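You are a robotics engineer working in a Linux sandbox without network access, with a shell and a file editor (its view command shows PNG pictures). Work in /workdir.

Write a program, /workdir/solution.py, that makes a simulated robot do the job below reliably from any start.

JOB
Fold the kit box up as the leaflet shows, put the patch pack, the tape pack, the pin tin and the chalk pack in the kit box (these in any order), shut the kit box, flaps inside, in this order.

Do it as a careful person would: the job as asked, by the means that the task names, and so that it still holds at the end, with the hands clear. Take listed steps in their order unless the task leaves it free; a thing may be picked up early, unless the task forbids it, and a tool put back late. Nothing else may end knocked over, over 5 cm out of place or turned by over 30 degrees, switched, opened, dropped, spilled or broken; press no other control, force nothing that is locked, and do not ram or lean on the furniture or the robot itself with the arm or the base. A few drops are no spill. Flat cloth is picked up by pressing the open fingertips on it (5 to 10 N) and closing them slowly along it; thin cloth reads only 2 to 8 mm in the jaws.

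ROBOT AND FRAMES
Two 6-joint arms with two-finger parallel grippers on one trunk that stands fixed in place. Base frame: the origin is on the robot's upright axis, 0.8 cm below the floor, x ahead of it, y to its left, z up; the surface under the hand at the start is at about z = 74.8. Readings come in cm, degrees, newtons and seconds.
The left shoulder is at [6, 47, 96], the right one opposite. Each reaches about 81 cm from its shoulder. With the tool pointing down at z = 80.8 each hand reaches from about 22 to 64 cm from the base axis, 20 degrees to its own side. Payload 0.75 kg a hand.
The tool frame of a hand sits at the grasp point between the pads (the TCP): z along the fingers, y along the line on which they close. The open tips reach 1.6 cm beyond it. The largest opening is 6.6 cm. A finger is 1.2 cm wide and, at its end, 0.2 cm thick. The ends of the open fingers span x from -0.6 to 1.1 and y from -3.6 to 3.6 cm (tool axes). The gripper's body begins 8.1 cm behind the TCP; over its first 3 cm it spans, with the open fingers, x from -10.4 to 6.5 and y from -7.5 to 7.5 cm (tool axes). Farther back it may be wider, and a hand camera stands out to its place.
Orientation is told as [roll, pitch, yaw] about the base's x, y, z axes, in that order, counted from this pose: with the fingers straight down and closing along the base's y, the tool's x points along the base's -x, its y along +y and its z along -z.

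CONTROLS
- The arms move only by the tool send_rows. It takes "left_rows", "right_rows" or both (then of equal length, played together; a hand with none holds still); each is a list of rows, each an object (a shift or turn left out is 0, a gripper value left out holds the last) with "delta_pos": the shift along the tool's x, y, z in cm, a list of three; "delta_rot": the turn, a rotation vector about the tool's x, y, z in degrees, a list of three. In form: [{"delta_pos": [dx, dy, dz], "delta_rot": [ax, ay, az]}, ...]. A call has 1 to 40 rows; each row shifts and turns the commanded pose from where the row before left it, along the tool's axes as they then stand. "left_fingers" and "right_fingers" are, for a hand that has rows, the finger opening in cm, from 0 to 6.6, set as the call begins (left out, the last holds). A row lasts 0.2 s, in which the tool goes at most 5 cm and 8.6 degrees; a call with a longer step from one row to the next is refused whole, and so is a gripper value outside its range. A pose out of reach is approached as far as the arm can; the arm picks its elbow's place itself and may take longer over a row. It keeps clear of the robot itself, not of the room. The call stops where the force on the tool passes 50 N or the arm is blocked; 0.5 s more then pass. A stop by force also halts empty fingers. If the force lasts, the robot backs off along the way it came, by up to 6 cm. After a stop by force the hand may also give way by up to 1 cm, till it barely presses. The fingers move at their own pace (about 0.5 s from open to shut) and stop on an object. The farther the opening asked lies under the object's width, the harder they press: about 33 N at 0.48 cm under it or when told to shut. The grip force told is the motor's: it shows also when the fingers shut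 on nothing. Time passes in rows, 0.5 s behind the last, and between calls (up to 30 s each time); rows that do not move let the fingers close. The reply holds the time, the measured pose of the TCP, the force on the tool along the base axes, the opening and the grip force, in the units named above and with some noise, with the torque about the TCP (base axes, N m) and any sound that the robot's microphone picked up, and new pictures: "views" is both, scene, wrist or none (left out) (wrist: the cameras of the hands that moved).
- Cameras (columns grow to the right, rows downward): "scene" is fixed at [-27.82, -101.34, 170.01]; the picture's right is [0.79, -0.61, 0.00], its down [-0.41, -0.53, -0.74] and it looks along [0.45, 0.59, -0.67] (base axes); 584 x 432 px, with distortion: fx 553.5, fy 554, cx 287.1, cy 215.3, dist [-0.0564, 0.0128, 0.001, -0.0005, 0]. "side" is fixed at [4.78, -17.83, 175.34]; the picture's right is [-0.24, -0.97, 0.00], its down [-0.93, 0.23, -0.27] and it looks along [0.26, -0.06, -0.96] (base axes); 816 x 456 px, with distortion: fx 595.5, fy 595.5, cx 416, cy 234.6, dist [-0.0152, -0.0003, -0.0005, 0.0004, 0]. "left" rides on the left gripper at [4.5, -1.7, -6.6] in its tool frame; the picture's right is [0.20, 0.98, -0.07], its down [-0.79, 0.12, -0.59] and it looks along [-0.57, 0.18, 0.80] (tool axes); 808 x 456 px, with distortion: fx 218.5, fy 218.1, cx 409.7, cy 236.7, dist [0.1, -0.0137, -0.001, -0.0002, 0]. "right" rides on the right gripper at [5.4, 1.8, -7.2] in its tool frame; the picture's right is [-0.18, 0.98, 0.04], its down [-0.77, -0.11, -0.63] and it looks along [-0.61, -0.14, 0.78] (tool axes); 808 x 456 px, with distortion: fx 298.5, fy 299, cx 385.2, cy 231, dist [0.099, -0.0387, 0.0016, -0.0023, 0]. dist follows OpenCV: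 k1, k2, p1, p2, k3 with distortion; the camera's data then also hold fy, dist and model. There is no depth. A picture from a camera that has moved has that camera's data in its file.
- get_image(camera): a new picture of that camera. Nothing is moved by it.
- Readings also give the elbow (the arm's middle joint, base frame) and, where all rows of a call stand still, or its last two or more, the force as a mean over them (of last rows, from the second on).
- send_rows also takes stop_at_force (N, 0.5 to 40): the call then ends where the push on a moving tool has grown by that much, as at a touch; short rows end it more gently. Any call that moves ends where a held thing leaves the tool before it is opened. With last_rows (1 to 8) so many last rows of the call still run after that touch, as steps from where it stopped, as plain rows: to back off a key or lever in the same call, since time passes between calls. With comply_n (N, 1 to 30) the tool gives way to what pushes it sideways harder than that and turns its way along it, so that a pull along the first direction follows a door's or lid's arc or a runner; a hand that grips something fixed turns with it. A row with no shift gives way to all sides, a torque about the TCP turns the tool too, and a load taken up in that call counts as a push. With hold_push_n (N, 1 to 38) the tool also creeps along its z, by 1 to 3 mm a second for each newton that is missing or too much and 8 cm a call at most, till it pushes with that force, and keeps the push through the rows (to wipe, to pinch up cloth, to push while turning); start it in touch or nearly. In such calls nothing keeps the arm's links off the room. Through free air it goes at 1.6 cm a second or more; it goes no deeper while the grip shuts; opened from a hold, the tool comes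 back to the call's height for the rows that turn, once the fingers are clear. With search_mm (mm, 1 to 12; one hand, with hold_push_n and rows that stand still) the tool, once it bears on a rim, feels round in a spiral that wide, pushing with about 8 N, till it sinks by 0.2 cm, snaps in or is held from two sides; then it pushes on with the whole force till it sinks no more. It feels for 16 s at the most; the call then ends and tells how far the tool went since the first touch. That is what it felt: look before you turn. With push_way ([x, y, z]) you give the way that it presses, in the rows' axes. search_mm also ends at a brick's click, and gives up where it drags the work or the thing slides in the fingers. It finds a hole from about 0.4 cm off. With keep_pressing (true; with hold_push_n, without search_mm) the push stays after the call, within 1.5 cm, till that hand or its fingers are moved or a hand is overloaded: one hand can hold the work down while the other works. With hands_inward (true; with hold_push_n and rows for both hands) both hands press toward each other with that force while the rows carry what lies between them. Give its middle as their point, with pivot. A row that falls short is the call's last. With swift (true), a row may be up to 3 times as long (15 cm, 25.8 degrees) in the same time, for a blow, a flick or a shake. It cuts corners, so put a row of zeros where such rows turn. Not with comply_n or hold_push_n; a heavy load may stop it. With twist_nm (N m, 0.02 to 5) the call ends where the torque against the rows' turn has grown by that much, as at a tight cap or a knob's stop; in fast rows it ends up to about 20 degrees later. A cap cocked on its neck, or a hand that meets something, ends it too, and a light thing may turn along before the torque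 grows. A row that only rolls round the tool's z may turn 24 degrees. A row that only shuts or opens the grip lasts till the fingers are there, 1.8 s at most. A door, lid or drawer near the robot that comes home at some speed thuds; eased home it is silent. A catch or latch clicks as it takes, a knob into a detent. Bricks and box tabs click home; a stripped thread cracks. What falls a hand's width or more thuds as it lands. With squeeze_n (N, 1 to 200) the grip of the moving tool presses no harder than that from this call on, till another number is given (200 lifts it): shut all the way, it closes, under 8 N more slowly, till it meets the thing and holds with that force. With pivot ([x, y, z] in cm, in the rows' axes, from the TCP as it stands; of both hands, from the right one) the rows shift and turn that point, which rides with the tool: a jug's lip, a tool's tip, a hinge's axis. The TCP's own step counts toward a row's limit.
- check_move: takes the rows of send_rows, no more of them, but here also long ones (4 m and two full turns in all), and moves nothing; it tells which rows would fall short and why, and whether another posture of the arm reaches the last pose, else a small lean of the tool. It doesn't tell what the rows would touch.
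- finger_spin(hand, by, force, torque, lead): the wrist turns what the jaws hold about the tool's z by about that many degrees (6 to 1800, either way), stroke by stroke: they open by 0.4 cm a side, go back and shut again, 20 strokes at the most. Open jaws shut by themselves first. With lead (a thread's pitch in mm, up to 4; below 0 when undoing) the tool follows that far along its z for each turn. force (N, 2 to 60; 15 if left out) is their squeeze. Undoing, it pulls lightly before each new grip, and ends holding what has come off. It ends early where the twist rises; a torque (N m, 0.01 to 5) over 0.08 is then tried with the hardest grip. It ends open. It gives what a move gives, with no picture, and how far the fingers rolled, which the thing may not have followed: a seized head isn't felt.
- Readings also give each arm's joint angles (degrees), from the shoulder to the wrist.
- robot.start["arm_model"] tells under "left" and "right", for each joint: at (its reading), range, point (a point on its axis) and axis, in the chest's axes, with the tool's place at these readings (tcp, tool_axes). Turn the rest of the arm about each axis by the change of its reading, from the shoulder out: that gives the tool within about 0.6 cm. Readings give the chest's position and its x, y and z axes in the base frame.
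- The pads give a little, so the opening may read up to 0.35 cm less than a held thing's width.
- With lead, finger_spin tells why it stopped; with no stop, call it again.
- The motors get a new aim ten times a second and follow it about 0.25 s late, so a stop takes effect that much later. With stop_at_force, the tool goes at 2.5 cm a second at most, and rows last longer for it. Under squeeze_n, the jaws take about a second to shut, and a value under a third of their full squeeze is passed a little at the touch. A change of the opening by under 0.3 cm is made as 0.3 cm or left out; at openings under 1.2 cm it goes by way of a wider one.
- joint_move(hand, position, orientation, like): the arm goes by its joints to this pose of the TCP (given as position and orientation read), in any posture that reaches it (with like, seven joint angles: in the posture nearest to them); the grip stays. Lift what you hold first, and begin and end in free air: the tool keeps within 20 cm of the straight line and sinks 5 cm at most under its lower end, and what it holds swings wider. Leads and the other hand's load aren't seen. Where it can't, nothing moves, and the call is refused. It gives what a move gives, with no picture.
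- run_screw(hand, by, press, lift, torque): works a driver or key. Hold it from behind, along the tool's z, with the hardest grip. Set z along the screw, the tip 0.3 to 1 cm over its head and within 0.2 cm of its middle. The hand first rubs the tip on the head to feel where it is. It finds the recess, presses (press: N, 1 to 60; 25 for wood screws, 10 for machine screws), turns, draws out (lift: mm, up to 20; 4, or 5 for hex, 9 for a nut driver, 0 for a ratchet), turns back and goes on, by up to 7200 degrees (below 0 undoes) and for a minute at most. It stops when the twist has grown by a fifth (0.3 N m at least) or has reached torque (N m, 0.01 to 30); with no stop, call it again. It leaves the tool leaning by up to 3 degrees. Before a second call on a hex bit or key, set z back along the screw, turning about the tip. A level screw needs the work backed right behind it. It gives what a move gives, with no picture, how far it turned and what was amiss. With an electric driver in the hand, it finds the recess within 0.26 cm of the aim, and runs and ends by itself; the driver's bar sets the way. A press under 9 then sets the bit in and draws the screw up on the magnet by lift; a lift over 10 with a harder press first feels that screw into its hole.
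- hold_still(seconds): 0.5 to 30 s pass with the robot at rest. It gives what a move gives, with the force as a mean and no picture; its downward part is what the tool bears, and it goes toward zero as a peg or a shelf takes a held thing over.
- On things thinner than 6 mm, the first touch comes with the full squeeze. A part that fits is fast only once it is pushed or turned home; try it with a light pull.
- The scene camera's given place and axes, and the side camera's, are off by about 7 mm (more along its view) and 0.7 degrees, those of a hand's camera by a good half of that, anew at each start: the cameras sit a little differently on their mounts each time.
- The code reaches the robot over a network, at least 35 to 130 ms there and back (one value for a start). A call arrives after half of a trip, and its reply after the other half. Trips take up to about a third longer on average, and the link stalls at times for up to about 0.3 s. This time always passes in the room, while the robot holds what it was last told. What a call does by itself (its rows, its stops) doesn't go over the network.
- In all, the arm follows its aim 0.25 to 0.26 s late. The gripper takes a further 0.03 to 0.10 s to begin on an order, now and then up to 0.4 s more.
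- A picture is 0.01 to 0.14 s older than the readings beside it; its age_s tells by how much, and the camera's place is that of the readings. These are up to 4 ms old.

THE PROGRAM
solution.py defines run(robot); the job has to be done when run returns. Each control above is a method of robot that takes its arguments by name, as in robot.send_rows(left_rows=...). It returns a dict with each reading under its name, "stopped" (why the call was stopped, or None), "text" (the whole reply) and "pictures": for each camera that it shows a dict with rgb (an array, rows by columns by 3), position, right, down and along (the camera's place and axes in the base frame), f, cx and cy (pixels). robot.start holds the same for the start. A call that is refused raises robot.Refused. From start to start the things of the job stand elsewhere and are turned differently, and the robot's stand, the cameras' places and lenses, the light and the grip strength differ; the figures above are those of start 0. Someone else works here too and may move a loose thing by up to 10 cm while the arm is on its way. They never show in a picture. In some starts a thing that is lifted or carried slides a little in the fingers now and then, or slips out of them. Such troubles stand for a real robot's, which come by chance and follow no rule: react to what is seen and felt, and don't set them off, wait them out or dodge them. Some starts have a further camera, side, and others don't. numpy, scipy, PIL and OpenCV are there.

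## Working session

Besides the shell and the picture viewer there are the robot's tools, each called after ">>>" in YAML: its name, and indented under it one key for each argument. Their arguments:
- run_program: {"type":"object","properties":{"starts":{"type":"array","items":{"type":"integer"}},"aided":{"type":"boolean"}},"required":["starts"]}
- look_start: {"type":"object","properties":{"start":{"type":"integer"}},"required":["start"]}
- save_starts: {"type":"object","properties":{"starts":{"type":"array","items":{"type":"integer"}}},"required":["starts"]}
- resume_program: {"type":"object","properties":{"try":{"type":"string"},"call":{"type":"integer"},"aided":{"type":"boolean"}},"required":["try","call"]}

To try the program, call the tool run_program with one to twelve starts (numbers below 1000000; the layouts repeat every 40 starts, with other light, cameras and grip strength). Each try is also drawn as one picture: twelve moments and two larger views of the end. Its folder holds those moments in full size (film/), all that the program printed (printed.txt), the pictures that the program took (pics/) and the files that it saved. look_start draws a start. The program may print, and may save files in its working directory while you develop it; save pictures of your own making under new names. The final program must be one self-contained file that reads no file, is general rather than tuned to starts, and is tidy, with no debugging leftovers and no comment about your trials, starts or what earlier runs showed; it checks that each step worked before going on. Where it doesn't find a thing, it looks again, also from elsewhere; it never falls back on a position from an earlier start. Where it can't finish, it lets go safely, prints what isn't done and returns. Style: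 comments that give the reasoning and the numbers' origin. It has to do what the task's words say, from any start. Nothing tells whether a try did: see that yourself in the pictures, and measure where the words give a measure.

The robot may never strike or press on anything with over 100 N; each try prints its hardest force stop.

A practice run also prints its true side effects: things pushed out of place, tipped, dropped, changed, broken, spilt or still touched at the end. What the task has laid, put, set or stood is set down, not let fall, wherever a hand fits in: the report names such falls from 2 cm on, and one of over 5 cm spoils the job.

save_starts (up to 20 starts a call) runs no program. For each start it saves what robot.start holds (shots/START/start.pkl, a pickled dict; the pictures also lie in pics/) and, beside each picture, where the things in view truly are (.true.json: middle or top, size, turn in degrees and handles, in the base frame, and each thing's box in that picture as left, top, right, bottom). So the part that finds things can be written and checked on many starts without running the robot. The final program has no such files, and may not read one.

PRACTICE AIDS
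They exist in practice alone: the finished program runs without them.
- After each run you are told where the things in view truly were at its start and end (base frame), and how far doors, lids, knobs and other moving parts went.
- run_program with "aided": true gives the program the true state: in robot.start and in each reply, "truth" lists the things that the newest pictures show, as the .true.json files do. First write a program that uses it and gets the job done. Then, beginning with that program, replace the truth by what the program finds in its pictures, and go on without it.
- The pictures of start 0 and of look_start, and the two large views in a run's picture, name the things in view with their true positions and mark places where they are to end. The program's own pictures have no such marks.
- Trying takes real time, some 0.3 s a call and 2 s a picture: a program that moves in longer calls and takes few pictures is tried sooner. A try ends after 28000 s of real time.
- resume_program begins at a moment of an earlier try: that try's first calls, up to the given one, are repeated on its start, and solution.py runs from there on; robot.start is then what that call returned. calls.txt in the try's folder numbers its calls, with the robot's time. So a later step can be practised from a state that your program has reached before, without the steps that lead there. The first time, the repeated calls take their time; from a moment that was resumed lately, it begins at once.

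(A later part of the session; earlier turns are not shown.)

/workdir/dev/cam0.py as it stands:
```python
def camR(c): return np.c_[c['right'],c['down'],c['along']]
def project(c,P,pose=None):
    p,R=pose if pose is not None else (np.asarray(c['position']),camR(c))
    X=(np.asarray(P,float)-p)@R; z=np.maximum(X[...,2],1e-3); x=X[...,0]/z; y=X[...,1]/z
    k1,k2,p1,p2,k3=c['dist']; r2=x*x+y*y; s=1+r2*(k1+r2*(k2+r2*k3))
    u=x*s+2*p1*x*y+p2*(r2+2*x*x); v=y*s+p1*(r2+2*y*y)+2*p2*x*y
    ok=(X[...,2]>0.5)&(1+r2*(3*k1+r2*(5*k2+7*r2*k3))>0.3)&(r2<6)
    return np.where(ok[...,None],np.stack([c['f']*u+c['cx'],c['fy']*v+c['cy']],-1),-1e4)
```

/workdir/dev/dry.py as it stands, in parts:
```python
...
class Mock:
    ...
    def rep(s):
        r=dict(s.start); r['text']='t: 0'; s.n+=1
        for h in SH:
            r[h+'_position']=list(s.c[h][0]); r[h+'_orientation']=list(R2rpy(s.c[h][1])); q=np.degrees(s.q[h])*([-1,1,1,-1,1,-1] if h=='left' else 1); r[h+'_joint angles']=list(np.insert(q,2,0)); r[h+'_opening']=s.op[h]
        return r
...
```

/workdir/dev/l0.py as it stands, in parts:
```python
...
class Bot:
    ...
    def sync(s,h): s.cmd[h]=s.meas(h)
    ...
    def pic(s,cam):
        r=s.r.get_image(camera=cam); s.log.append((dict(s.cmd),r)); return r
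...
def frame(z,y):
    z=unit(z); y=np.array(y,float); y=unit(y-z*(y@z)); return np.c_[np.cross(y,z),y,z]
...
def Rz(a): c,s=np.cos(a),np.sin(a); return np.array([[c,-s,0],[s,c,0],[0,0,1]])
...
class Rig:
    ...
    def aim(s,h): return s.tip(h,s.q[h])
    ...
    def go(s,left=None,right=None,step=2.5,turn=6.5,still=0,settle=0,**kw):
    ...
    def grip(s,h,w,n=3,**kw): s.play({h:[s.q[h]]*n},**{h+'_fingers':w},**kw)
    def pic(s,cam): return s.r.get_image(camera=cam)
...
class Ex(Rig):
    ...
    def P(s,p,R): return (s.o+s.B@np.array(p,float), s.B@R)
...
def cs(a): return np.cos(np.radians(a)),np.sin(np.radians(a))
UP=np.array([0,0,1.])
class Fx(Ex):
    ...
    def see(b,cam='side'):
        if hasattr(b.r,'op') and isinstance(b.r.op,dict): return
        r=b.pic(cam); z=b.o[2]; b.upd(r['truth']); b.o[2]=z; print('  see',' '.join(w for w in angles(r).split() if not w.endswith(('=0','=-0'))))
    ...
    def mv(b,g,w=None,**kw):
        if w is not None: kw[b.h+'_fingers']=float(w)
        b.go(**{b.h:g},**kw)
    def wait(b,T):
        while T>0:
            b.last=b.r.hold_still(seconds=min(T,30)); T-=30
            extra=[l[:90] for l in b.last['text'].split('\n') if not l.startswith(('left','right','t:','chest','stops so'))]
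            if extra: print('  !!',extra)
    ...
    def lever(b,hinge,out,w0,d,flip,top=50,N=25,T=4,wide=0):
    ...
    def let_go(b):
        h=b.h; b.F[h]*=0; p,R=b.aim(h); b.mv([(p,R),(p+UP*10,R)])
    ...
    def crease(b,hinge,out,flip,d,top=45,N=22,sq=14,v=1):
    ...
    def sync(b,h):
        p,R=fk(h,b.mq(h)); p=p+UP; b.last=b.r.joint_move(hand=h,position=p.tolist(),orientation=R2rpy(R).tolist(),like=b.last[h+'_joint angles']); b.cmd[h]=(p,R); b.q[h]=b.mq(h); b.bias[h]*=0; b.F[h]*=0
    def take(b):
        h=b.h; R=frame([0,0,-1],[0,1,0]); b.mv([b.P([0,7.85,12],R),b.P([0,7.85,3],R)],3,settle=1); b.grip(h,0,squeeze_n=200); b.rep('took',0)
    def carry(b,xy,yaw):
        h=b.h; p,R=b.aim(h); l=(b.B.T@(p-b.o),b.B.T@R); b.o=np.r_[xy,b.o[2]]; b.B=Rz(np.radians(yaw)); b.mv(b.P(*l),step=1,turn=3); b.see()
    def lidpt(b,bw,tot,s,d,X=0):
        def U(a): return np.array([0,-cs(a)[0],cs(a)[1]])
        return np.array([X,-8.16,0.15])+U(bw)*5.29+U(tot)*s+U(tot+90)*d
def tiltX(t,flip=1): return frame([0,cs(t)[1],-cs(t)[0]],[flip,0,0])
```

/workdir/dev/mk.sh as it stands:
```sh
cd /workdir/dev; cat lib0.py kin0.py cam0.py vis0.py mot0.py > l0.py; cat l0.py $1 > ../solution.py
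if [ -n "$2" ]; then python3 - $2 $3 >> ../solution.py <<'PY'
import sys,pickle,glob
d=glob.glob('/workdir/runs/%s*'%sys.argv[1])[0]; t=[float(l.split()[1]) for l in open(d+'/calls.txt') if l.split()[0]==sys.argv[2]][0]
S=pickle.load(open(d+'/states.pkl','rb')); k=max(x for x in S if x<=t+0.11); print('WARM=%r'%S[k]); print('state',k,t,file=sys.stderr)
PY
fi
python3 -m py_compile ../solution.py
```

View /workdir/pics/m.png

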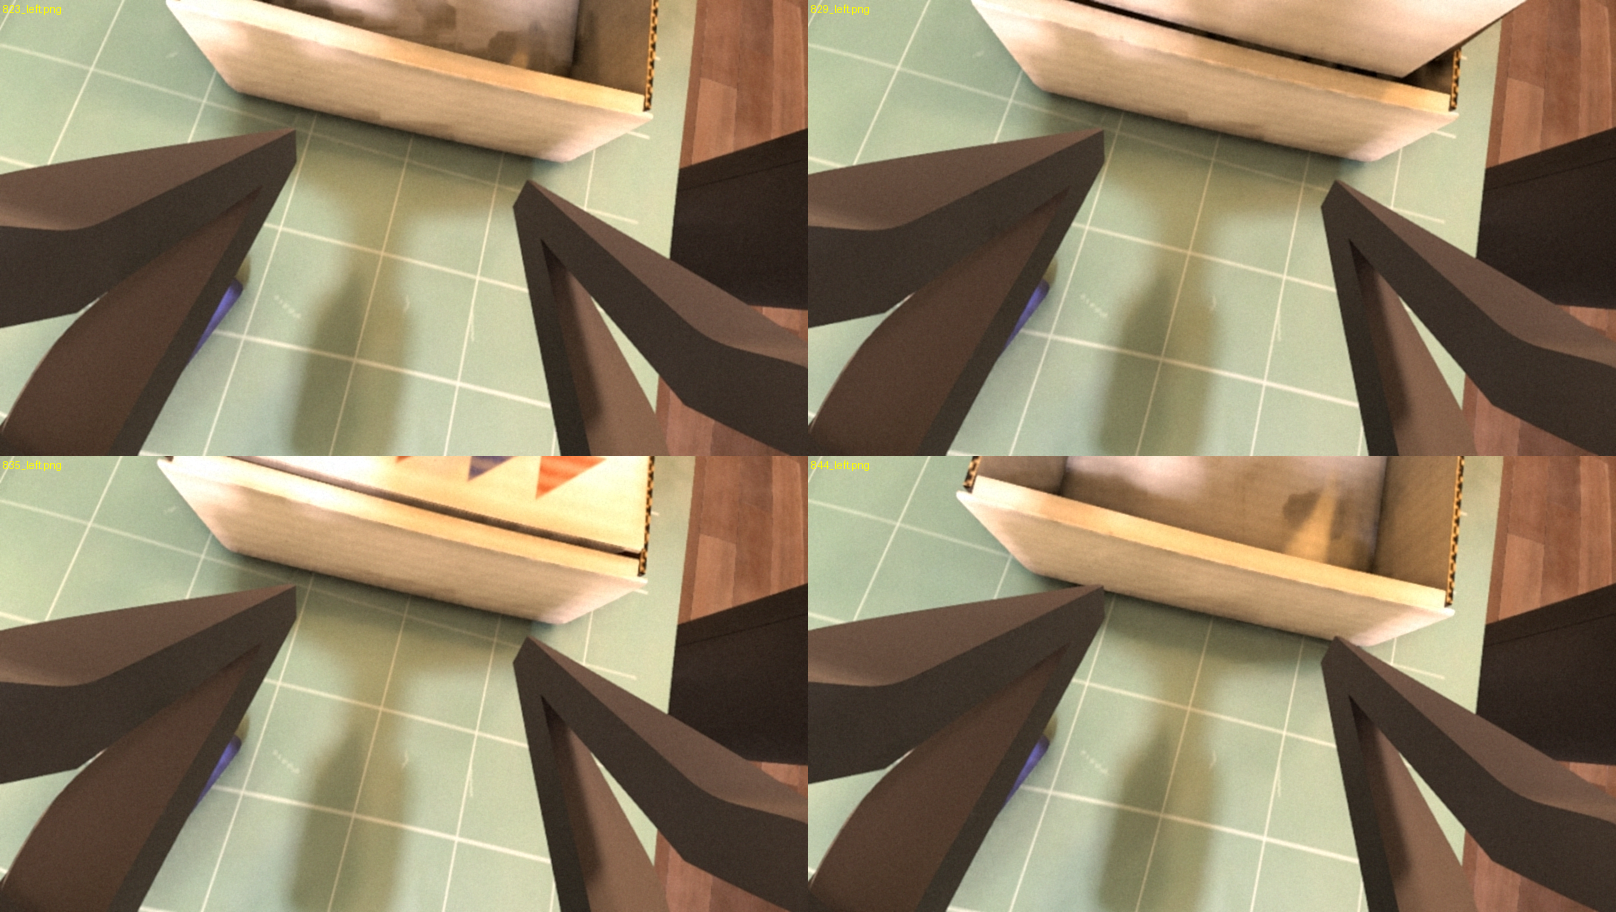

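```bash
cd /workdir/dev; for e in e22 e25 e26 e27 e19 e20 e15 e17 e18; do echo "## $e"; cat $e.py; done; cat dry.py; head -3 ../runs/035_start21/calls.txt; for r in 033 034 035; do echo $r; tail -1 ../runs/${r}_start21/calls.txt; done
```

```text
## e22
def run(robot):
    b=Fx(robot); h='right'; X=np.array([1.,0,0]); Y=np.array([0,1.,0]); b.see()
    p0,R0=b.cmd[h]
    def chk(p,R):
        P=[(p0,R0),(p+UP*15,R),(p,R)]
        r=robot.check_move(right_rows=[{'delta_pos':(a[1].T@(c[0]-a[0])).tolist(),'delta_rot':np.degrees(Rot.from_matrix(a[1].T@c[1]).as_rotvec()).tolist()} for a,c in zip(P,P[1:])]); return r
    t0=time.time()
    for x in (28,23): r=chk(np.array([x,-29,75.5]),frame(-UP,-X)); print(x,{k:v for k,v in r.items() if k!='pictures'},time.time()-t0)
    b.h='left'; b.take(); b.carry([40,-5],5); b.h=h
    b.lever(np.array([-8.2,-22.7,0]),-X,6.6,1.8,1,T=6); b.crease([-8.2,-22.7,0],-X,1,2.4)
    b.crease([8.2,-22.7,0],X,-1,3.6,top=35,v=0)
    b.lever(np.array([0,-28.8,0]),-Y,6.6,1.6,-1,T=6); b.crease([0,-28.8,0],-Y,-1,2.3,v=0)
    b.crease([0,-28.8,0],-Y,-1,4.0,top=32,v=0)
## e25
WARM=b''
def run(robot):
    b=Fx(robot); b.h=h='left'; b.rep('start')
    for N in (15,25,35,42,42):
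        b.reg(N); b.mv(b.aim(h),still=2); b.wait(4)
    for sq in (20,12,12):
        b.grip(h,0,squeeze_n=sq)
        for i in range(2): b.reg(42); b.mv(b.aim(h),still=2); b.wait(4); b.rep('sq %d'%sq); print({k:v for k,v in b.last.items() if not k.startswith(('left','right','truth','text','chest','pictures'))})
    b.F[h]*=0; b.mv(b.aim(h)); b.grip(h,3); b.rep('open'); p,R=b.aim(h); b.mv((p+UP*8,R)); b.see('left')
    b.h='right'; b.let_go(); b.mv(b.P([0,-22,14],frame(-UP,[1,0,0]))); b.h=h
    b.anchor(b.P([0,7.0,5.9],tiltX(-45,-1)),6.6,15,5); b.rep('press')
    for N in (25,35,45,45): b.reg(N); b.mv(b.aim(h),still=2); b.wait(4); b.rep('push %d'%N)
    b.pic('left'); b.let_go(); b.rep('free'); b.mv(b.P([0,20,16],tiltX(-45,-1)))
    b.h='right'; b.mv([b.P([0,-10,14],frame(-UP,[0,1,0])),b.P([4,0,12],tiltX(0,-1)),b.P([4,5,1.5],tiltX(40,-1))],2); b.pic('right'); b.mv(b.P([4,0,12],tiltX(0,-1)))
## e26
def run(robot):
    b=Fx(robot); h='right'; b.see()
    X=np.array([1.,0,0]); Y=np.array([0,1.,0])
    b.h='left'; b.take(); b.F['left']=-UP*5; b.carry([40,-5],5); b.h=h
    for sx in (1,-1):
        def E(a,z=2.5): c,s=cs(a); return b.P(np.array([8.65*sx,-7.81,z])+4.3*np.array([-s*sx,-c,0])+0.5*np.array([c*sx,-s,0]),frame(-UP,[-c*sx,s,0]))
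        b.mv([E(45,10),E(45)],0); b.mv([E(a) for a in range(55,160,10)],step=1); b.rep('ear'); b.wait(8); b.mv([E(a) for a in range(145,75,-10)]+[E(80,10)]); b.rep('free')
    b.lever(np.array([-8.2,-22.7,0]),-X,6.6,1.8,1,T=6); b.crease([-8.2,-22.7,0],-X,1,2.5,v=0)
    b.lever(np.array([8.2,-22.7,0]),X,6.6,1.8,-1,T=6); b.crease([8.2,-22.7,0],X,-1,2.5,v=0)
    b.lever(np.array([0,-28.8,0]),-Y,6.6,1.6,-1,T=6); b.crease([0,-28.8,0],-Y,-1,2.3,v=0)
    b.crease([0,-28.8,0],-Y,-1,4.3,top=30,v=0)
    b.h='left'; b.F['left']=-UP*8; b.mv(b.aim('left')); b.h=h
    def G(a): return b.P(b.lidpt(a,a,9,2.3,-8.15),tiltX(42-a*0.55))
    p,R=G(0); b.mv([(p+UP*9,R),G(0)],2.0,settle=1); b.grip(h,0,n=5,squeeze_n=10); b.rep('grip')
    for a in (10,20,35,50,70,90): b.mv([G(x) for x in (a-5,a)],step=0.8); b.rep('bw %d'%a)
    b.wait(8); b.rep('held'); b.mv([G(x) for x in range(85,54,-5)]); b.rep('back'); b.grip(h,2); p,R=b.aim(h); b.mv((p+UP*12,R)); b.see()
    b.mv(b.P([0,-27,26],tiltX(30)))
    b.h='left'; b.F['left']*=0; b.grip('left',3); b.let_go(); b.anchor(b.P([0,7.3,6.0],tiltX(-50,-1)),6.6,18,6); b.rep('hold'); b.h=h
    def C(bw,tot,t=30,d=-0.6): return b.P(b.lidpt(bw,tot,11.5,d),tiltX(t))
    b.mv(C(45,45,d=-1),5)
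    for L in (((54,54),(60,67),(66,80)),((72,95),(78,110)),((84,122),(88,135)),((90,143),(91,150))):
        b.mv([C(*x) for x in L],step=0.8); b.rep('close %s'%(L[-1],))
    b.pic('left'); b.mv(C(82,150),step=0.4); b.rep('pull')
    b.h='left'; b.F['left']*=0; p,R=b.aim('left'); b.mv([(p+UP*0.7,R),(p+UP*1+b.B[:,1]*6,R)]); b.pic('left'); b.h=h
    for x in ((82,158),(82,166),(86,173),(90,180)): b.mv(C(*x),step=0.4); b.rep('close %s'%(x,)); b.pic('left')
    for N in (10,20): b.reg(N); b.mv(C(93,180),still=3); b.rep('press')
    b.let_go(); b.see(); b.wait(15); b.see(); b.pic('left')
## e27
def run(robot):
    b=Fx(robot); h='right'; b.see()
    X=np.array([1.,0,0]); Y=np.array([0,1.,0]); b.sync('right'); b.mv(b.P([0,-20,14],frame(-UP,[0,1,0]))); b.sync('left')
    b.h='left'; b.mv([b.P([0,14,14],tiltX(-20,-1))]); b.take(); b.F['left']=-UP*5; b.h=h
    for sx in (-1,):
        def E(a,z=2.5): c,s=cs(a); return b.P(np.array([8.65*sx,-7.81,z])+4.3*np.array([-s*sx,-c,0])+0.9*np.array([c*sx,-s,0]),frame([0,.25,-1],[-1,0.3,0]))
        b.mv([E(55,10),E(55)],0); b.mv([E(a) for a in range(65,160,10)],step=1); b.rep('ear'); b.wait(8); b.mv([E(a) for a in range(145,75,-10)]+[E(80,10)]); b.rep('free')
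    b.mv([b.P([0,-20,12],tiltX(0,-1)),b.P([0,-20,12],frame(-UP,[0,1,0]))])
    b.see(); b.lever(np.array([8.2,-22.7,0]),X,6.6,1.7,-1,T=6); b.crease([8.2,-22.7,0],X,-1,2.5,v=0)
    b.h='left'; b.F['left']=-UP*8; b.mv(b.aim('left')); b.h=h
    def G(a): return b.P(b.lidpt(a,a,9,2.3,-8.15),tiltX(42-a*0.55,-1))
    p,R=G(0); b.mv([(p+UP*9,R),G(0)],2.0,settle=1); b.grip(h,0,n=5,squeeze_n=10); b.rep('grip')
    for a in (10,20,35,50,70,90): b.mv([G(x) for x in (a-5,a)],step=0.8); b.rep('bw %d'%a)
    b.wait(8); b.rep('held'); b.mv([G(x) for x in range(85,54,-5)]); b.rep('back'); b.grip(h,2); p,R=b.aim(h); b.mv((p+UP*12,R)); b.see()
    b.mv(b.P([0,-27,26],tiltX(30,-1)))
    b.h='left'; b.F['left']*=0; b.grip('left',3); b.let_go(); b.anchor(b.P([0,7.3,6.0],tiltX(-50,-1)),6.6,18,6); b.rep('hold'); b.h=h
    def C(bw,tot,t=30,d=-0.6): return b.P(b.lidpt(bw,tot,11.5,d),tiltX(t,-1))
    b.mv(C(45,45,d=-1),5)
    for L in (((54,54),(60,67),(66,80)),((72,95),(78,110)),((84,122),(88,135)),((90,143),(91,150))):
        b.mv([C(*x) for x in L],step=0.8); b.rep('close %s'%(L[-1],))
    b.pic('left'); b.mv(C(82,150),step=0.4); b.rep('pull')
    b.h='left'; b.F['left']*=0; p,R=b.aim('left'); b.mv([(p+UP*0.7,R),(p+UP*1+b.B[:,1]*6,R)]); b.pic('left'); b.h=h
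    for x in ((82,158),(82,166),(86,173),(90,180)): b.mv(C(*x),step=0.4); b.rep('close %s'%(x,)); b.pic('left')
    for N in (10,20): b.reg(N); b.mv(C(93,180),still=3); b.rep('press')
    b.let_go(); b.see(); b.wait(15); b.see(); b.pic('left')
## e19
def run(robot):
    b=Fx(robot); t0=time.time(); out=np.array([0,1.,0])
    def U(a): return out*cs(a)[0]+UP*cs(a)[1]
    def K(Y,z,t,w): return b.P(out*Y+UP*z-U(-t)*w/2,frame(-U(90-t),U(-t)))
    b.see(); b.h='right'; b.hold_down([0,-4.5,0.28],17); b.see(); b.h=h='left'
    b.mv([K(17,12,20,6.6),K(16,4,45,6.6),K(14.8,0.8,45,6.6)],6.6); b.mv(K(12.3,0.9,45,6.6),step=0.6)
    P=[out*8.16+UP*0.15+U(f)*4.2+U(f-90)*0.15 for f in (40,55,70,90)]
    b.mv([K(p[1],p[2],45,6.6) for p in P],step=0.6); b.rep('fw')
    for z,t,w in ((3.8,45,4.6),(3.6,30,4.2),(3.4,22,4.0)):
        b.mv(K(8.5,z,t,max(w,1)),w,step=0.4,turn=3,still=2); b.rep('fork %s %s %s'%(z,t,w))
    b.pic('left')
    for i in range(6): b.wait(8); b.rep('wait')
    b.pic('left')
    for z,t,w in ((3.2,15,3.7),(3.0,5,3.4)):
        b.mv(K(8.6,z,t,max(w,1)),w,step=0.4,turn=3,still=2); b.rep('fork %s %s %s'%(z,t,w))
        for i in range(3): b.wait(8); b.rep('wait')
    b.pic('left')
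    for z,t,w in ((2.5,0,2.8),(1.5,0,2.4),(1.5,0,1.6),(1.5,0,0)):
        b.mv(K(8.5,z,t,max(w,1)),w,step=0.4,turn=3,still=2); b.rep('fork %s %s %s'%(z,t,w))
        b.wait(5); b.rep('wait')
    b.pic('left')
    b.grip(h,3); b.rep('open'); b.mv(K(9.3,10,0,3)); b.see('left')
    b.h='right'; b.let_go(); b.see()
    print('real',time.time()-t0)
## e20
WARM=b''
def run(robot):
    b=Fx(robot); b.h=h='left'; b.rep('start')
    for N in (15,25,35,42,42):
        b.reg(N); b.mv(b.aim(h),still=2); b.rep('push %d'%N); b.wait(4); b.rep('wait'); print([l for l in b.last['text'].split('\n') if 'sound' in l or 'click' in l])
    for sq in (20,12):
        b.grip(h,0,squeeze_n=sq)
        for i in range(2): b.reg(42); b.mv(b.aim(h),still=2); b.rep('sq %d'%sq); b.wait(4); b.rep('wait')
    b.F[h]*=0; b.mv(b.aim(h)); b.grip(h,3); b.rep('open'); p,R=b.aim(h); b.mv((p+UP*8,R)); b.see('left')
    b.h='right'; b.let_go(); b.see()
## e15
def run(robot):
    b=Fx(robot); h='right'; t0=time.time()
    b.drag([38,-21],-5); b.fold([8.65,-2,0],[1,0,0],5.3)
    b.fold([-8.65,-2,0],[-1,0,0],5.3,flip=1)
    b.fold([0,13.6,0],[0,1,0],5.6,flip=1,d=0.7,top=140)
    b.ear(1,1,1); b.ear(-1,1,1)
    print('real',time.time()-t0)
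## e17
def run(robot):
    b=Fx(robot); h='right'; t0=time.time()
    b.ear(1,1,1); b.ear(-1,1,1); p,R=b.aim(h); b.mv((p+UP*3,R_DOWN)); b.ear(1,-1,-1); b.ear(-1,-1,-1)
    b.drag([35,-8],-5); b.mv(b.P([0,-15,12],frame(-UP,[-1,0,0]))); b.see()
    b.front()
    print('real',time.time()-t0)
## e18
def run(robot):
    b=Fx(robot); h='right'; t0=time.time(); Y=np.array([0,1.,0])
    b.lever(Y*8.16,Y,6.6,0.7,1,wide=2.3); p,R=b.aim(h); b.mv((p+UP*11,R)); b.see()
    b.drag([34,-8],-5); b.mv(b.P([0,-4,12],frame(-UP,[1,0,0]))); b.see()
    b.front()
    print('real',time.time()-t0)
# kinematics-only stand-in for the robot: catches reach and row-limit errors before a real try
import sys,runpy,json,glob,io,contextlib,os
from l0 import *
from a4 import load
class Mock:
    class Refused(Exception): pass
    def __init__(s,i):
        s.start,T=load(i); s.start['truth']=list(T.values()); s.c={h:(np.array(s.start[h+'_position']),R_DOWN) for h in SH}; s.q={h:joints(h,s.start) for h in SH}; s.op={h:6.6 for h in SH}; s.n=0; s.t=0
    def rep(s):
        r=dict(s.start); r['text']='t: 0'; s.n+=1
        for h in SH:
            r[h+'_position']=list(s.c[h][0]); r[h+'_orientation']=list(R2rpy(s.c[h][1])); q=np.degrees(s.q[h])*([-1,1,1,-1,1,-1] if h=='left' else 1); r[h+'_joint angles']=list(np.insert(q,2,0)); r[h+'_opening']=s.op[h]
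        return r
    def set(s,h,p,R):
        q=ik(h,p,R,s.q[h]); assert q is not None,'reach'
        d=np.degrees(q)
        if (d<[-175,-104,2,-175,-105,-175]).any() or (d>[175,70,178,175,126,175]).any(): print('LIMIT call',s.n+1,h,d,file=sys.stderr)
        if np.degrees(np.abs(q-s.q[h])).max()>25: print('JUMP call',s.n+1,h,d,file=sys.stderr)
        s.c[h]=(p,R); s.q[h]=q
    def joint_move(s,hand,position,orientation,like=None): s.set(hand,np.array(position),rpy2R(orientation)); return s.rep()
    def send_rows(s,**k):
        for h in SH:
            s.op[h]=max(0.2,k.get(h+'_fingers',s.op[h]))
            for r in k.get(h+'_rows',[]):
                assert np.linalg.norm(r['delta_pos'])<=5 and np.linalg.norm(r['delta_rot'])<=8.6,r
                p,R=s.c[h]; s.set(h,p+R@r['delta_pos'],R@Rot.from_rotvec(np.radians(r['delta_rot'])).as_matrix())
        s.t+=0.6+0.2*len(k.get('left_rows',k.get('right_rows')))
        return s.rep()
    def get_image(s,camera): return s.rep()
    def hold_still(s,seconds): return s.rep()
m=Mock(int(sys.argv[1])); f=runpy.run_path('../solution.py')['run']; os.chdir('/tmp')
with contextlib.redirect_stdout(io.StringIO()): f(m)
print('dry ok',m.n,'calls',int(m.t),'s')
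1 0.8 s joint_move
2 1.6 s joint_move
3 4.0 s send_rows
033
363 655.1 s send_rows
034
595 1016.7 s get_image
035
714 1188.0 s get_image
```

```bash
cd /workdir; cat runs/034_start21/printed.txt | cut -c1-170 | tail -22; echo; cat runs/035_start21/printed.txt | cut -c1-170 | grep -v '^cr' | tail -50; ls runs/034_start21/pics | head -1;  ls runs/035_start21/pics | head -1
```

```text
bw 20 0.0 26.0 [-0. -0. -3.] [-0.39 -0.18 -0.6 ] 
bw 35 0.0 25.5 [-1.  1. -2.] [-0.49 -0.21 -0.66] 
bw 50 0.0 26.3 [-3. -2. -0.] [-0.38 -0.11 -0.67] [40.2,-4.2,73.7] lbe=93
bw 70 0.0 25.8 [-3. -2.  0.] [-0.4  -0.12 -0.9 ] 
bw 90 0.0 25.6 [-3. -3. -1.] [-0.36 -0.09 -0.88] y-174.0
held 0.0 25.5 [-3. -4. -0.] [-0.33 -0.06 -0.91] 
back 0.0 26.0 [ 4.  2. -1.] [-0.34 -0.1  -0.73] 
  see box [40.2, -4.2, 73.7] y-174.0 t0 fw=90 iw=89 lbe=93 ls=90 rbe=78 rlw=95 rs=90 wt=92
hold 6.59 0.1 [-1.  1. 14.] [ 0.11 -0.1  -0.21] [40.3,-4.2,73.6] lf=102 wt=90
close (66, 80) 5.0 0.0 [-4. -2. -0.] [-0.44 -0.05 -1.03] l=0
close (78, 110) 5.0 0.1 [-3. -3.  0.] [-0.4  -0.05 -1.12] 
close (88, 135) 5.0 0.1 [-4. -3.  1.] [-0.49 -0.1  -1.21] 
close (91, 150) 5.0 0.0 [-3. -3.  2.] [-0.46 -0.17 -1.15] 
pull 5.0 0.1 [ 5.  3. -1.] [-0.46  0.08 -1.04] [40.2,-3.8,73.6] y-173.0 wt=91
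close (82, 158) 5.0 0.1 [-3. -3.  2.] [-0.39 -0.13 -1.14] y-174.0 wt=90
close (82, 166) 5.0 0.1 [-4. -3.  2.] [-0.42 -0.15 -1.17] 
close (86, 173) 5.0 0.1 [-3. -2.  0.] [-0.47 -0.24 -1.24] 
close (90, 180) 5.0 0.1 [-3. -3.  2.] [-0.48 -0.21 -1.22] 
press 5.0 0.0 [-3. -3.  1.] [-0.72 -0.54 -1.83] 
press 5.0 0.0 [-1. -1.  1.] [-1.07 -0.91 -3.08] 
  see box [40.2, -3.8, 73.6] y-174.0 t0 fw=90 iw=89 lbe=93 ls=90 rbe=78 rlw=95 rs=90 wt=90
  see box [40.2, -3.8, 73.6] y-174.0 t0 fw=90 iw=89 lbe=93 ls=90 rbe=78 rlw=95 rs=90 wt=90

  see box [40.2, -3.8, 73.6] y-174.0 t0 fw=90 iw=89 lbe=93 ls=90 rbe=78 rlw=95 rs=90 wt=90
took 0.84 33.1 [ 1. -3.  9.] [-0.01  0.11 -0.23] 
ear 0.0 5.8 [2. 3. 0.] [ 0.12 -0.27 -0.15] box [40.2,-3.5,73.6] y-174.0 t0 bw=-0 fw=90 iw=90 lbe=93 ls=90 l=0 rbe=155 rlw=95 rs=90 wt=90
free 0.0 6.0 [ 0.  1. -3.] [-0.08 -0.06 -0.  ] rbe=92
  see box [40.2, -3.5, 73.6] y-174.0 t0 fw=90 iw=90 lbe=93 ls=90 lf=102 rlw=95 rs=90 wt=90
squeeze 6.57 9.3 [-3. -2. 23.] [-0.15 -0.16 -0.17] 
lifted 5.26 9.8 [-4. -2. 33.] [-0.26 -0.04 -0.29] [40.1,-3.6,73.6] iw=91 llw=75 lf=102
held 0.36 13.6 [ 5. -0. 20.] [ 0.29 -0.36 -0.04] [39.7,-3.5,73.6] y-177.0 llw=142 rlw=94
  see box [39.6, -3.6, 73.6] y-177.0 t0 fw=90 iw=91 lbe=93 llw=84 ls=90 lf=102 rbe=92 rs=90 wt=90
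grip 0.23 10.7 [ 0. -2.  1.] [ 0.24 -0.03 -0.09] [39.6,-3.6,73.6] rbe=92 rlw=89
bw 10 0.25 11.8 [ 0. -2. -5.] [ 0.17 -0.25 -0.25] [39.6,-3.6,73.8] t1 bw=8 iw=90 l=-2 rlw=90 wt=91
bw 20 0.25 11.3 [ 1. -2. -4.] [ 0.2  -0.4  -0.29] t2 bw=14 iw=89 l=2
bw 35 0.23 11.9 [-1. -6. -5.] [ 0.19 -1.05 -0.55] [39.7,-3.6,73.9] bw=32 l=-7 wt=92
bw 50 0.23 10.8 [-4. -9. -2.] [ 0.35 -1.18 -0.49] [39.9,-3.3,73.9] bw=55 l=-21 lf=103 rlw=89
bw 70 0.23 11.1 [ -4. -10.  -1.] [ 0.43 -1.17 -0.48] [39.9,-3.2,73.8] t1 bw=90 iw=90 l=-45 wt=91
bw 90 0.29 10.1 [ -4. -13.   6.] [ 1.01 -1.71 -0.07] [40.9,-1.8,73.6] y-180.0 t0 bw=91 l=-28 lf=104 rbe=109 rlw=88 wt=90
held 0.25 9.2 [ -3. -11.   5.] [ 0.99 -1.53 -0.04] rlw=89
back 0.25 8.7 [ 5.  5. -3.] [ 0.   -0.01 -0.17] [40.0,-3.0,73.8] y-179.0 t1 bw=61 l=-19 rbe=92 rlw=88 wt=91
  see box [40.0, -3.0, 73.6] y-178.0 t0 bw=38 fw=90 iw=90 lbe=93 ls=90 lf=103 rbe=92 rlw=88 rs=90 wt=90
hold 6.57 0.1 [-1.  0. 14.] [-0.05  0.03 -0.24] [40.1,-3.1,73.6] y-178.0 t0 bw=38 iw=91 lbe=93 lf=103 wt=89
close (66, 80) 5.05 0.1 [-4. -3. -0.] [-0.02 -0.1  -0.25] llw=84 l=-19
close (78, 110) 5.05 0.1 [-3. -4.  1.] [-0.06 -0.16 -0.21] lbe=93 rbe=92
close (88, 135) 5.05 0.0 [-2. -3.  1.] [ 0.03 -0.06 -0.15] 
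close (91, 150) 5.05 0.0 [-3. -4.  1.] [-0.13 -0.07 -0.21] 
pull 5.05 0.1 [ 3.  5. -2.] [-0.12 -0.   -0.1 ] 
close (82, 158) 5.05 0.1 [-3. -4.  2.] [ 0.03 -0.11 -0.15] 
close (82, 166) 5.05 0.0 [-3. -3.  1.] [ 0.07 -0.14 -0.09] 
close (86, 173) 5.05 0.1 [-3. -3.  1.] [-0.09 -0.13 -0.21] 
close (90, 180) 5.05 0.1 [-3. -3.  2.] [ 0.04 -0.15 -0.18] 
press 5.05 0.0 [-2. -3.  0.] [-0.1  -0.4  -0.73] 
press 5.05 0.0 [0. 1. 1.] [-0.42 -0.71 -1.93] 
  see box [40.1, -3.1, 73.6] y-178.0 t0 bw=38 fw=90 iw=91 lbe=93 ls=90 l=-19 rbe=92 rlw=88 rs=90 wt=89
  see box [40.1, -3.1, 73.6] y-178.0 t0 bw=38 fw=90 iw=91 lbe=93 ls=90 l=-19 rbe=92 rlw=88 rs=90 wt=89
412_side.json
655_side.json
```

```bash
cd /workdir/dev; cat > e29.py <<'E'
def run(robot):
    b=Fx(robot); h='right'; b.see()
    X=np.array([1.,0,0]); Y=np.array([0,1.,0]); b.sync('right'); b.sync('left')
    b.h='left'; b.take(); b.F['left']=-UP*5; b.carry([40,-5],5); b.h=h
    for sx in (1,-1):
        def E(a,z=2.5): c,s=cs(a); return b.P(np.array([8.65*sx,-7.81,z])+4.3*np.array([-s*sx,-c,0])+0.9*np.array([c*sx,-s,0]),frame([0,.25,-1],[1,0,0]))
        b.mv([E(45,10),E(45)],0); b.mv([E(a) for a in range(55,160,10)],step=1); b.rep('ear'); b.wait(8); b.mv([E(a) for a in range(145,75,-10)]+[E(80,10)]); b.rep('free')
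    b.mv([b.P([0,-20,12],frame(-UP,[0,1,0]))]); b.see()
    b.lever(np.array([-8.2,-22.7,0]),-X,6.6,1.8,1,T=6); p,R=b.aim(h); b.mv([(p+UP*9,R),b.P([0,-20,12],frame(-UP,[0,1,0]))]); b.see()
    b.lever(np.array([8.2,-22.7,0]),X,6.6,1.7,-1,T=6); p,R=b.aim(h); b.mv([(p+UP*9,R),b.P([0,-20,12],frame(-UP,[0,1,0]))]); b.see()
    b.lever(np.array([0,-28.8,0]),-Y,6.6,1.6,-1,T=6); b.crease([0,-28.8,0],-Y,-1,2.3,v=0)
    b.crease([0,-28.8,0],-Y,-1,4.3,top=30,v=0)
    b.h='left'; b.carry([38,-5],0); b.F['left']=-UP*8; b.mv(b.aim('left')); b.h=h
    R=tiltX(50,1)
    b.mv([b.P([11.2,-31,9],R),b.P([11.2,-30,1],R)],0); b.mv(b.P([11.2,-25,0.9],R),step=0.8); b.rep('under')
    for a,s,x,d in ((10,10.5,11.2,0.7),(20,10,11.2,0.7),(28,10,9,0),(30,11,4,-.5),(30,12,0,-.5)):
        b.mv(b.P(b.lidpt(a*1.2,a,s,d,x),R),step=0.8); b.rep('up %d'%a)
    def C(bw,tot,t=50,d=-0.5,s=12): return b.P(b.lidpt(bw,tot,s,d),tiltX(t,1))
    for L in (((40,30),(45,45)),((52,60),(58,75),(64,90)),((80,105),(90,125),(90,138))):
        b.mv([C(*x) for x in L],5,step=0.8); b.rep('lift %s'%(L[-1],))
    b.wait(8); b.mv([C(85,120),C(64,90),C(52,65),C(45,50)],step=1); b.see()
    def G(sx,bw,tot,x,d,s=10,up=0): 
        t=sx*15; return b.P(b.lidpt(bw,tot,s,d,sx*x)+UP*up,frame([-sx*cs(25)[1],cs(25)[0]*cs(t)[1],-cs(25)[0]*cs(t)[0]],[sx,0,0]))
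    b.mv([b.P([12,-25,16],tiltX(30,1)),G(1,55,80,14,-1)],0)
    b.h='left'; b.F['left']*=0; b.grip('left',3); b.let_go(); b.mv([b.P([-12,8,16],tiltX(-10,-1)@Rz(0.5)),G(-1,55,80,14.5,8),G(-1,55,80,14,-1)],0); b.see(); b.pic('left'); b.pic('scene')
    for k in ((55,82,12.5,1),(56,86,10.5,2),(58,90,9,2.7),(62,95,7.9,2.9),(75,110,7.9,2.9),(88,125,7.9,2.9),(90,135,7.9,2.9),(90,145,7.9,2.9),(90,155,7.9,2.9)):
        b.go(left=G(-1,*k),right=G(1,*k),step=0.8); b.rep('sq %s'%(k,))
    b.pic('scene'); b.wait(6); k=(90,155,11,2.9); b.go(left=G(-1,*k),right=G(1,*k),step=0.6); b.see(); b.wait(10); b.see()
    b.go(left=G(-1,*k,up=14),right=G(1,*k,up=14)); b.mv(b.P([-3,20,18],tiltX(-30,-1))); b.h=h; b.see()
    b.mv([C(90,150,20,d=-6),C(90,150,20)],5)
    for x in ((88,160,20),(88,168,20),(90,175,20),(90,180,20),(90,182,20)): b.mv(C(*x),step=0.4); b.rep('close %s'%(x,))
    b.wait(10); b.let_go(); b.mv(b.P([0,-20,18],tiltX(20))); b.see()
    for i in range(4): b.wait(30); b.see()
    b.pic('left'); b.pic('scene')
E
sh mk.sh e29.py 033 358; DRY=0,6,0 python3 dry.py 21 2>&1 | tail -8
```

```text
    ~~~~^^^^^^^^^^^^^^^^
  File "../solution.py", line 154, in go
    for i in range(1,n+1): Q[h].append(s.solve(h,slerp(g[k-1],g[k],i/n),Q[h][-1]))
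                                       ~~~~~~~^^^^^^^^^^^^^^^^^^^^^^^^^^^^^^^^^^^
  File "../solution.py", line 146, in solve
    if q is None: raise RuntimeError('reach %s %s'%(h,pose[0]))
                  ^^^^^^^^^^^^^^^^^^^^^^^^^^^^^^^^^^^^^^^^^^^^^
RuntimeError: reach right [ 52.   -18.92  87.66]state 643.4 643.4
```

```bash
cd /workdir/dev; python3 - <<'E'
s=open('e29.py').read()
s=s.replace("t=sx*15;","t=sx*20;").replace("    def G(sx","    b.mv(b.P([3,-30,16],tiltX(30,1))); b.h='left'; b.carry([37,-5],-12); b.h=h\n    def G(sx")
open('e29.py','w').write(s)
E
sh mk.sh e29.py 033 358; python3 dry.py 21 2>&1 | tail -8
```

```text
    ~~~~^^^^^^^^^^^^^^^^^^^^^^^^^^^^^^^^^^^^^^^^^
  File "../solution.py", line 154, in go
    for i in range(1,n+1): Q[h].append(s.solve(h,slerp(g[k-1],g[k],i/n),Q[h][-1]))
                                       ~~~~~~~^^^^^^^^^^^^^^^^^^^^^^^^^^^^^^^^^^^
  File "../solution.py", line 146, in solve
    if q is None: raise RuntimeError('reach %s %s'%(h,pose[0]))
                  ^^^^^^^^^^^^^^^^^^^^^^^^^^^^^^^^^^^^^^^^^^^^^
RuntimeError: reach right [48.2  -5.2  87.54]state 643.4 643.4
```

```bash
cd /workdir/dev; sed -i 's/b.carry(\[37,-5\],-12)/b.carry([35,-4.5],-30)/' e29.py; sh mk.sh e29.py 033 358; python3 dry.py 21 2>&1 | tail -8
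```

```text
LIMIT call 182 right [ 56.14  35.58  85.53   3.25  35.59 175.07]
LIMIT call 189 right [ 56.15  35.02  85.53   3.09  35.64 175.03]
LIMIT call 189 right [ 56.15  32.92  84.86   2.83  37.59 175.34]
LIMIT call 189 right [ 56.15  30.58  83.7    2.65  41.1  175.56]
LIMIT call 189 right [ 56.15  28.5   82.11   2.51  44.77 175.77]
LIMIT call 189 right [ 56.15  26.69  80.1    2.38  48.59 175.96]
LIMIT call 190 right [ 55.71  22.28  87.9    2.91  45.63 175.13]
dry ok 196 calls 225 sstate 643.4 643.4
```

```bash
cd /workdir/dev; sed -i 's/\[sx,0,0\]))$/[sx,0.15,0]))/' e29.py; sh mk.sh e29.py 033 358; python3 dry.py 21 2>&1 | tail -8
```

```text
LIMIT call 182 right [ 56.14  35.58  85.53   3.25  35.59 175.07]
LIMIT call 189 right [ 56.15  35.02  85.53   3.09  35.64 175.03]
LIMIT call 189 right [ 56.15  32.92  84.86   2.83  37.59 175.34]
LIMIT call 189 right [ 56.15  30.58  83.7    2.65  41.1  175.56]
LIMIT call 189 right [ 56.15  28.5   82.11   2.51  44.77 175.77]
LIMIT call 189 right [ 56.15  26.69  80.1    2.38  48.59 175.96]
LIMIT call 190 right [ 55.71  22.28  87.9    2.91  45.63 175.13]
dry ok 196 calls 225 sstate 643.4 643.4
```

>>> resume_program:
  try: "033_start21"
  call: 358
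  aided: true

```text
start 21: the program ran to its end; ended at 1107 s after 214 calls; force stops 0; side effects: none; picture: runs/037_start21/film.png
truly, at the start (base frame, cm): kit box middle [38.5, -10.6, 73.6], turned 170.0 degrees; patch pack middle [35.7, 28.8, 74.5], turned 119.0 degrees; kit box inside top [38.5, -10.7, 73.7], turned 170.0 degrees; tape pack middle [48.7, 17.7, 74.3], turned -111.0 degrees; pin tin middle [60.0, 18.8, 74.4], turned 78.0 degrees; chalk pack middle [56.2, 28.8, 74.4], turned -41.0 degrees; kit box right side middle [27.4, -8.5, 73.6], turned to -0.0 degrees (shut 90.0, open 0.0); kit box front wall middle [40.5, 0.1, 73.6], turned to -0.0 degrees (shut 90.0, open 0.0); kit box right front ear middle [29.4, 2.0, 73.6], turned to -0.0 degrees (shut 90.0, open 0.0); kit box wall top middle [41.0, 3.0, 73.6], turned to -0.0 degrees (shut 90.0, open 0.0); kit box inner wall middle [41.6, 5.9, 73.6], turned to -0.0 degrees (shut 90.0, open 0.0); kit box back wall middle [36.6, -21.2, 73.6], turned to -0.0 degrees (shut 90.0, open 0.0); kit box right back ear middle [25.5, -19.1, 73.6], turned to 0.0 degrees (shut 90.0, open 0.0); kit box left side middle [49.7, -12.6, 73.6], turned to -0.0 degrees (shut 90.0, open 0.0); side wall middle [50.2, 37.9, 79.5], turned -90.0 degrees; kit box left front ear middle [51.6, -2.0, 73.6], turned to -0.0 degrees (shut 90.0, open 0.0)
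truly, at the end (base frame, cm): kit box middle [36.5, -4.7, 73.6], turned 162.0 degrees; patch pack middle [35.7, 28.8, 74.5], turned 119.0 degrees; kit box inside top [36.5, -4.9, 73.7], turned 162.0 degrees; tape pack middle [48.7, 17.7, 74.3], turned -111.0 degrees; pin tin middle [60.0, 18.8, 74.4], turned 78.0 degrees; chalk pack middle [56.2, 28.8, 74.4], turned -41.0 degrees; kit box lid flap middle [28.0, -31.0, 78.7], turned to 102.8 degrees (shut 90.0, open 0.0); kit box lid middle [30.0, -24.7, 75.2], turned to 8.3 degrees (shut 90.0, open 0.0); kit box left lid wing middle [38.9, -27.6, 76.9], turned to 54.5 degrees (shut 90.0, open 0.0); kit box right lid wing middle [20.7, -21.8, 76.6], turned to 39.6 degrees (shut 90.0, open 0.0); kit box wall top middle [38.9, 2.7, 78.9], turned to 90.5 degrees (shut 90.0, open 0.0); kit box front wall middle [39.1, 3.0, 76.3], turned to 89.5 degrees (shut 90.0, open 0.0); kit box back wall middle [33.2, -15.0, 73.7], turned to 2.3 degrees (shut 90.0, open 0.0); kit box inner wall middle [38.8, 2.4, 76.3], turned to 88.7 degrees (shut 90.0, open 0.0); kit box right back ear middle [28.7, -10.1, 76.3], turned to 96.2 degrees (shut 90.0, open 0.0); kit box left back ear middle [39.6, -13.7, 76.3], turned to 94.5 degrees (shut 90.0, open 0.0)
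truly, parts that move: kit box right side turns from 90 (shut) to 0 (open) degrees: -0 at the start, -0 to 89.8 on the way, 89.6 at the end; kit box front wall turns from 90 (shut) to 0 (open) degrees: -0 at the start, -0 to 90.4 on the way, 89.5 at the end; kit box right front ear turns from 90 (shut) to 0 (open) degrees: -0 at the start, -0 to -0 on the way, -0 at the end; kit box wall top turns from 90 (shut) to 0 (open) degrees: -0 at the start, -0 to 93.5 on the way, 90.5 at the end; kit box inner wall turns from 90 (shut) to 0 (open) degrees: -0 at the start, -0 to 88.7 on the way, 88.7 at the end; kit box back wall turns from 90 (shut) to 0 (open) degrees: -0 at the start, -0.5 to 3.1 on the way, 2.3 at the end; kit box right back ear turns from 90 (shut) to 0 (open) degrees: 0 at the start, 0 to 162.1 on the way, 96.2 at the end; kit box left side turns from 90 (shut) to 0 (open) degrees: -0 at the start, -0 to 89.8 on the way, 89.6 at the end
8 [ 6. -5. -0.] [ 0.87 -0.94  0.43] [37.2,-4.5,73.6] y176.0 llw=89 l=27
up 30 0.0 16.7 [ 7. -3. -1.] [ 0.59 -0.57  0.2 ] [35.9,-4.7,73.6] y170.0 llw=94 l=25
lift (45, 45) 4.9 0.1 [ 4. -3. -4.] [ 0.65 -0.78  0.1 ] [35.0,-4.7,73.7] y165.0 llw=96 l=28
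lift (64, 90) 4.96 0.1 [-3. -1.  1.] [-0.07  0.11 -0.03] [37.8,-4.5,73.6] y180.0 bw=3 lbe=94 llw=55 l=8
lift (90, 138) 4.96 0.0 [-4. -3.  2.] [-0.08  0.02 -0.04] [37.9,-4.5,73.6] y-180.0
  see box [38.0, -4.5, 73.6] y-179.0 t0 fw=90 iw=88 lbe=94 llw=55 ls=90 l=8 lf=103 rlw=39 rs=90 wt=92
  see box [36.4, -4.8, 73.6] y161.0 t0 bw=2 fw=90 iw=88 lbe=94 llw=55 ls=90 lf=103 rbe=96 rs=90 wt=92
  see box [36.5, -4.7, 73.6] y162.0 t0 bw=2 lbe=94 llw=55 ls=90 l=8 lf=103 rbe=96 rlw=40 rs=90 wt=90
sq (55, 82, 12.5, 1) 0.0 25.3 [ 4. -6. -2.] [ 0.   -0.01 -0.05] [36.5,-4.7,73.6] y162.0 bw=2 lf=103 rlw=40 wt=90
sq (56, 86, 10.5, 2) 0.0 26.0 [ 4. -7. -2.] [-0.07  0.06 -0.01] 
sq (58, 90, 9, 2.7) 0.0 25.7 [ 4. -6. -1.] [ 0.    0.07 -0.04] iw=89
sq (62, 95, 7.9, 2.9) 0.0 26.0 [ 2. -6. -2.] [-0.11  0.02  0.02] 
sq (75, 110, 7.9, 2.9) 0.0 26.1 [ 3. -5. -1.] [-0.03  0.07 -0.04] fw=90
sq (88, 125, 7.9, 2.9) 0.0 25.7 [ 4. -4. -1.] [-0.07  0.03 -0.1 ] 
sq (90, 135, 7.9, 2.9) 0.0 25.8 [ 1. -0.  2.] [ 0.03  0.18 -0.1 ] 
sq (90, 145, 7.9, 2.9) 0.0 25.9 [ 0. -1.  2.] [-0.04  0.07 -0.11] 
sq (90, 155, 7.9, 2.9) 0.0 26.2 [-0.  0.  2.] [-0.05  0.06 -0.14] 
  see box [36.5, -4.7, 73.6] y162.0 t0 bw=2 iw=89 lbe=94 llw=55 ls=90 rbe=96 rlw=40 rs=90 wt=90
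  see box [36.5, -4.7, 73.6] y162.0 t0 bw=2 iw=89 lbe=94 llw=54 ls=90 rbe=96 rlw=40 rs=90 wt=90
  see box [36.5, -4.7, 73.6] y162.0 t0 bw=2 fw=90 iw=89 lbe=94 ls=90 rbe=96 rs=90 wt=90
close (88, 160, 20) 4.98 0.2 [-1. -3.  1.] [0.1  0.03 0.  ] llw=54 l=8
close (88, 168, 20) 4.98 0.0 [-2. -4.  2.] [-0.02 -0.02 -0.01] 
close (90, 175, 20) 4.98 0.1 [-1. -4.  1.] [ 0.07  0.05 -0.05] 
close (90, 180, 20) 4.98 0.1 [-1. -3.  2.] [0.09 0.12 0.1 ] 
close (90, 182, 20) 4.98 0.1 [-1.  1.  2.] [0.16 0.32 0.21] 
  see box [36.5, -4.7, 73.6] y162.0 t0 bw=2 fw=90 iw=89 lbe=94 llw=54 l=8 lf=103 rbe=96 rlw=40 wt=90
  see box [36.5, -4.7, 73.6] y162.0 t0 bw=2 fw=90 iw=89 lbe=94 llw=54 l=8 lf=103 rbe=96 rlw=40 wt=90
  see box [36.5, -4.7, 73.6] y162.0 t0 bw=2 fw=90 iw=89 lbe=94 llw=54 l=8 lf=103 rbe=96 rlw=40 wt=90
  see box [36.5, -4.7, 73.6] y162.0 t0 bw=2 fw=90 iw=89 lbe=94 llw=54 l=8 lf=103 rbe=96 rlw=40 wt=90
  see box [36.5, -4.7, 73.6] y162.0 t0 bw=2 fw=90 iw=89 lbe=94 llw=54 l=8 lf=103 rbe=96 rlw=40 wt=90
```

```bash
cd /workdir; head -28 runs/037_start21/printed.txt | cut -c1-190; ls runs/037_start21/pics/*.png | head -32 | xargs -n1 basename | tr '\n' ' '; grep -n get_image runs/037_start21/calls.txt | awk -F: '$1>470 && $1<560' | cut -d: -f2 | cut -d' ' -f1,2 | tr '\n' ';'
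```

```text
  see box [35.2, -8.7, 73.6] y175.0 t0 fw=90 iw=86 ls=90 rbe=61 wt=94
took 0.86 33.2 [ 1. -1. -1.] [ 0.19 -0.22  0.29] 
  see box [39.8, -4.7, 73.6] y-174.0 t0 fw=90 iw=87 lbe=73 ls=90 rbe=62 rs=90 wt=93
ear 0.0 0.0 [-6. -3.  2.] [ 0.   -0.13 -0.09] box [39.8,-4.6,73.6] y-174.0 t0 bw=-0 fw=90 iw=87 lbe=160 llw=0 ls=90 l=0 rbe=62 rs=90 wt=93
free 0.0 0.0 [ 0.  0. -3.] [-0.16  0.03 -0.19] [39.9,-4.6,73.6] lbe=95
ear 0.0 0.0 [3. 3. 0.] [ 0.19 -0.25 -0.2 ] rbe=162 rlw=0
free 0.0 0.1 [-0. -1. -4.] [-0.12  0.05 -0.07] rbe=97
  see box [39.9, -4.6, 73.6] y-174.0 t0 fw=90 iw=87 lbe=95 ls=90 rbe=97 rs=90 wt=93
squeeze 6.25 10.0 [-0. -1. 17.] [ 0.28  0.07 -0.14] 
lifted 5.17 8.9 [-1.  1. 26.] [ 0.06  0.06 -0.18] lf=0 rbe=96 rlw=71
  see box [39.9, -4.6, 73.6] y-174.0 t0 fw=90 iw=87 lbe=95 ls=90 rbe=96 rlw=39 rs=90 wt=93
squeeze 6.23 9.0 [-3.  0. 24.] [-0.11 -0.11 -0.19] 
lifted 5.15 9.2 [-0.  1. 32.] [-0.17  0.   -0.2 ] [39.8,-4.6,73.6] lbe=95 llw=72
  see box [39.8, -4.6, 73.6] y-174.0 t0 fw=90 iw=87 lbe=95 llw=40 ls=90 rlw=39 rs=90 wt=93
squeeze 6.02 8.5 [-0.  2. 19.] [-0.2   0.24 -0.17] 
lifted 4.98 8.2 [-2. -2. 25.] [-0.12  0.   -0.08] [39.8,-4.5,73.6] iw=88 llw=40 lf=69 rlw=39
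held 0.65 26.5 [-4. -5. 26.] [-0.1  -0.83  0.14] [39.8,-4.4,73.6] bw=-0 lf=149
  see box [40.0, -4.3, 73.6] y-174.0 t0 fw=90 iw=88 lbe=95 llw=40 ls=90 lf=89 rlw=39 rs=90 wt=93
held 0.74 12.2 [-2. -5. 27.] [-0.08 -0.46  0.08] [39.8,-4.5,73.6] lf=172
  see box [39.8, -4.4, 73.6] y-175.0 t0 fw=90 iw=88 lbe=95 llw=40 ls=90 lf=103 rlw=39 rs=90 wt=93
  see box [38.9, -4.5, 73.6] y-177.0 t0 fw=90 iw=88 lbe=95 llw=40 ls=90 lf=103 rlw=39 rs=90 wt=93
under 0.0 17.0 [ 5. -4. -2.] [ 0.41 -1.22  0.14] [38.5,-4.3,73.6] y-177.0 lbe=95 llw=39 lf=103 rbe=96
up 10 0.0 16.6 [ 5. -4. -3.] [ 0.66 -1.64  0.2 ] [38.7,-4.2,73.6] llw=41 l=9 wt=92
up 20 0.0 17.1 [ 4. -5. -1.] [ 0.72 -1.65  0.29] llw=43 l=15
up 28 0.0 16.9 [ 7. -4. -0.] [ 1.01 -1.55  0.46] [38.4,-4.1,73.6] y-179.0 llw=59 l=21
up 30 0.0 16.8 [ 6. -5. -0.] [ 0.87 -0.94  0.43] [37.2,-4.5,73.6] y176.0 llw=89 l=27
up 30 0.0 16.7 [ 7. -3. -1.] [ 0.59 -0.57  0.2 ] [35.9,-4.7,73.6] y170.0 llw=94 l=25
lift (45, 45) 4.9 0.1 [ 4. -3. -4.] [ 0.65 -0.78  0.1 ] [35.0,-4.7,73.7] y165.0 llw=96 l=28
413_side.png 414_side.png 421_side.png 424_side.png 427_side.png 431_side.png 434_side.png 436_side.png 451_side.png 457_side.png 473_side.png 479_side.png 495_side.png 515_side.png 522_side.png 538_side.png 544_side.png 546_side.png 550_side.png 552_side.png 555_side.png 557_side.png 559_side.png 561_side.png 563_side.png 565_side.png 567_side.png 570_side.png 573_side.png 578_side.png 579_left.png 580_scene.png 479 860.7;485 867.7;487 868.7;491 876.3;493 877.9;495 879.4;497 880.9;499 882.9;501 884.8;503 886.7;505 890.3;507 894.4;510 908.4;513 912.7;518 922.9;519 923.0;520 923.1;522 924.5;524 926.0;526 927.3;528 928.6;530 930.3;532 932.0;534 933.4;536 934.7;538 936.0;539 936.0;542 944.5;544 955.1;547 959.4;550 963.4;552 965.1;554 966.6;556 967.8;558 968.9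;
```

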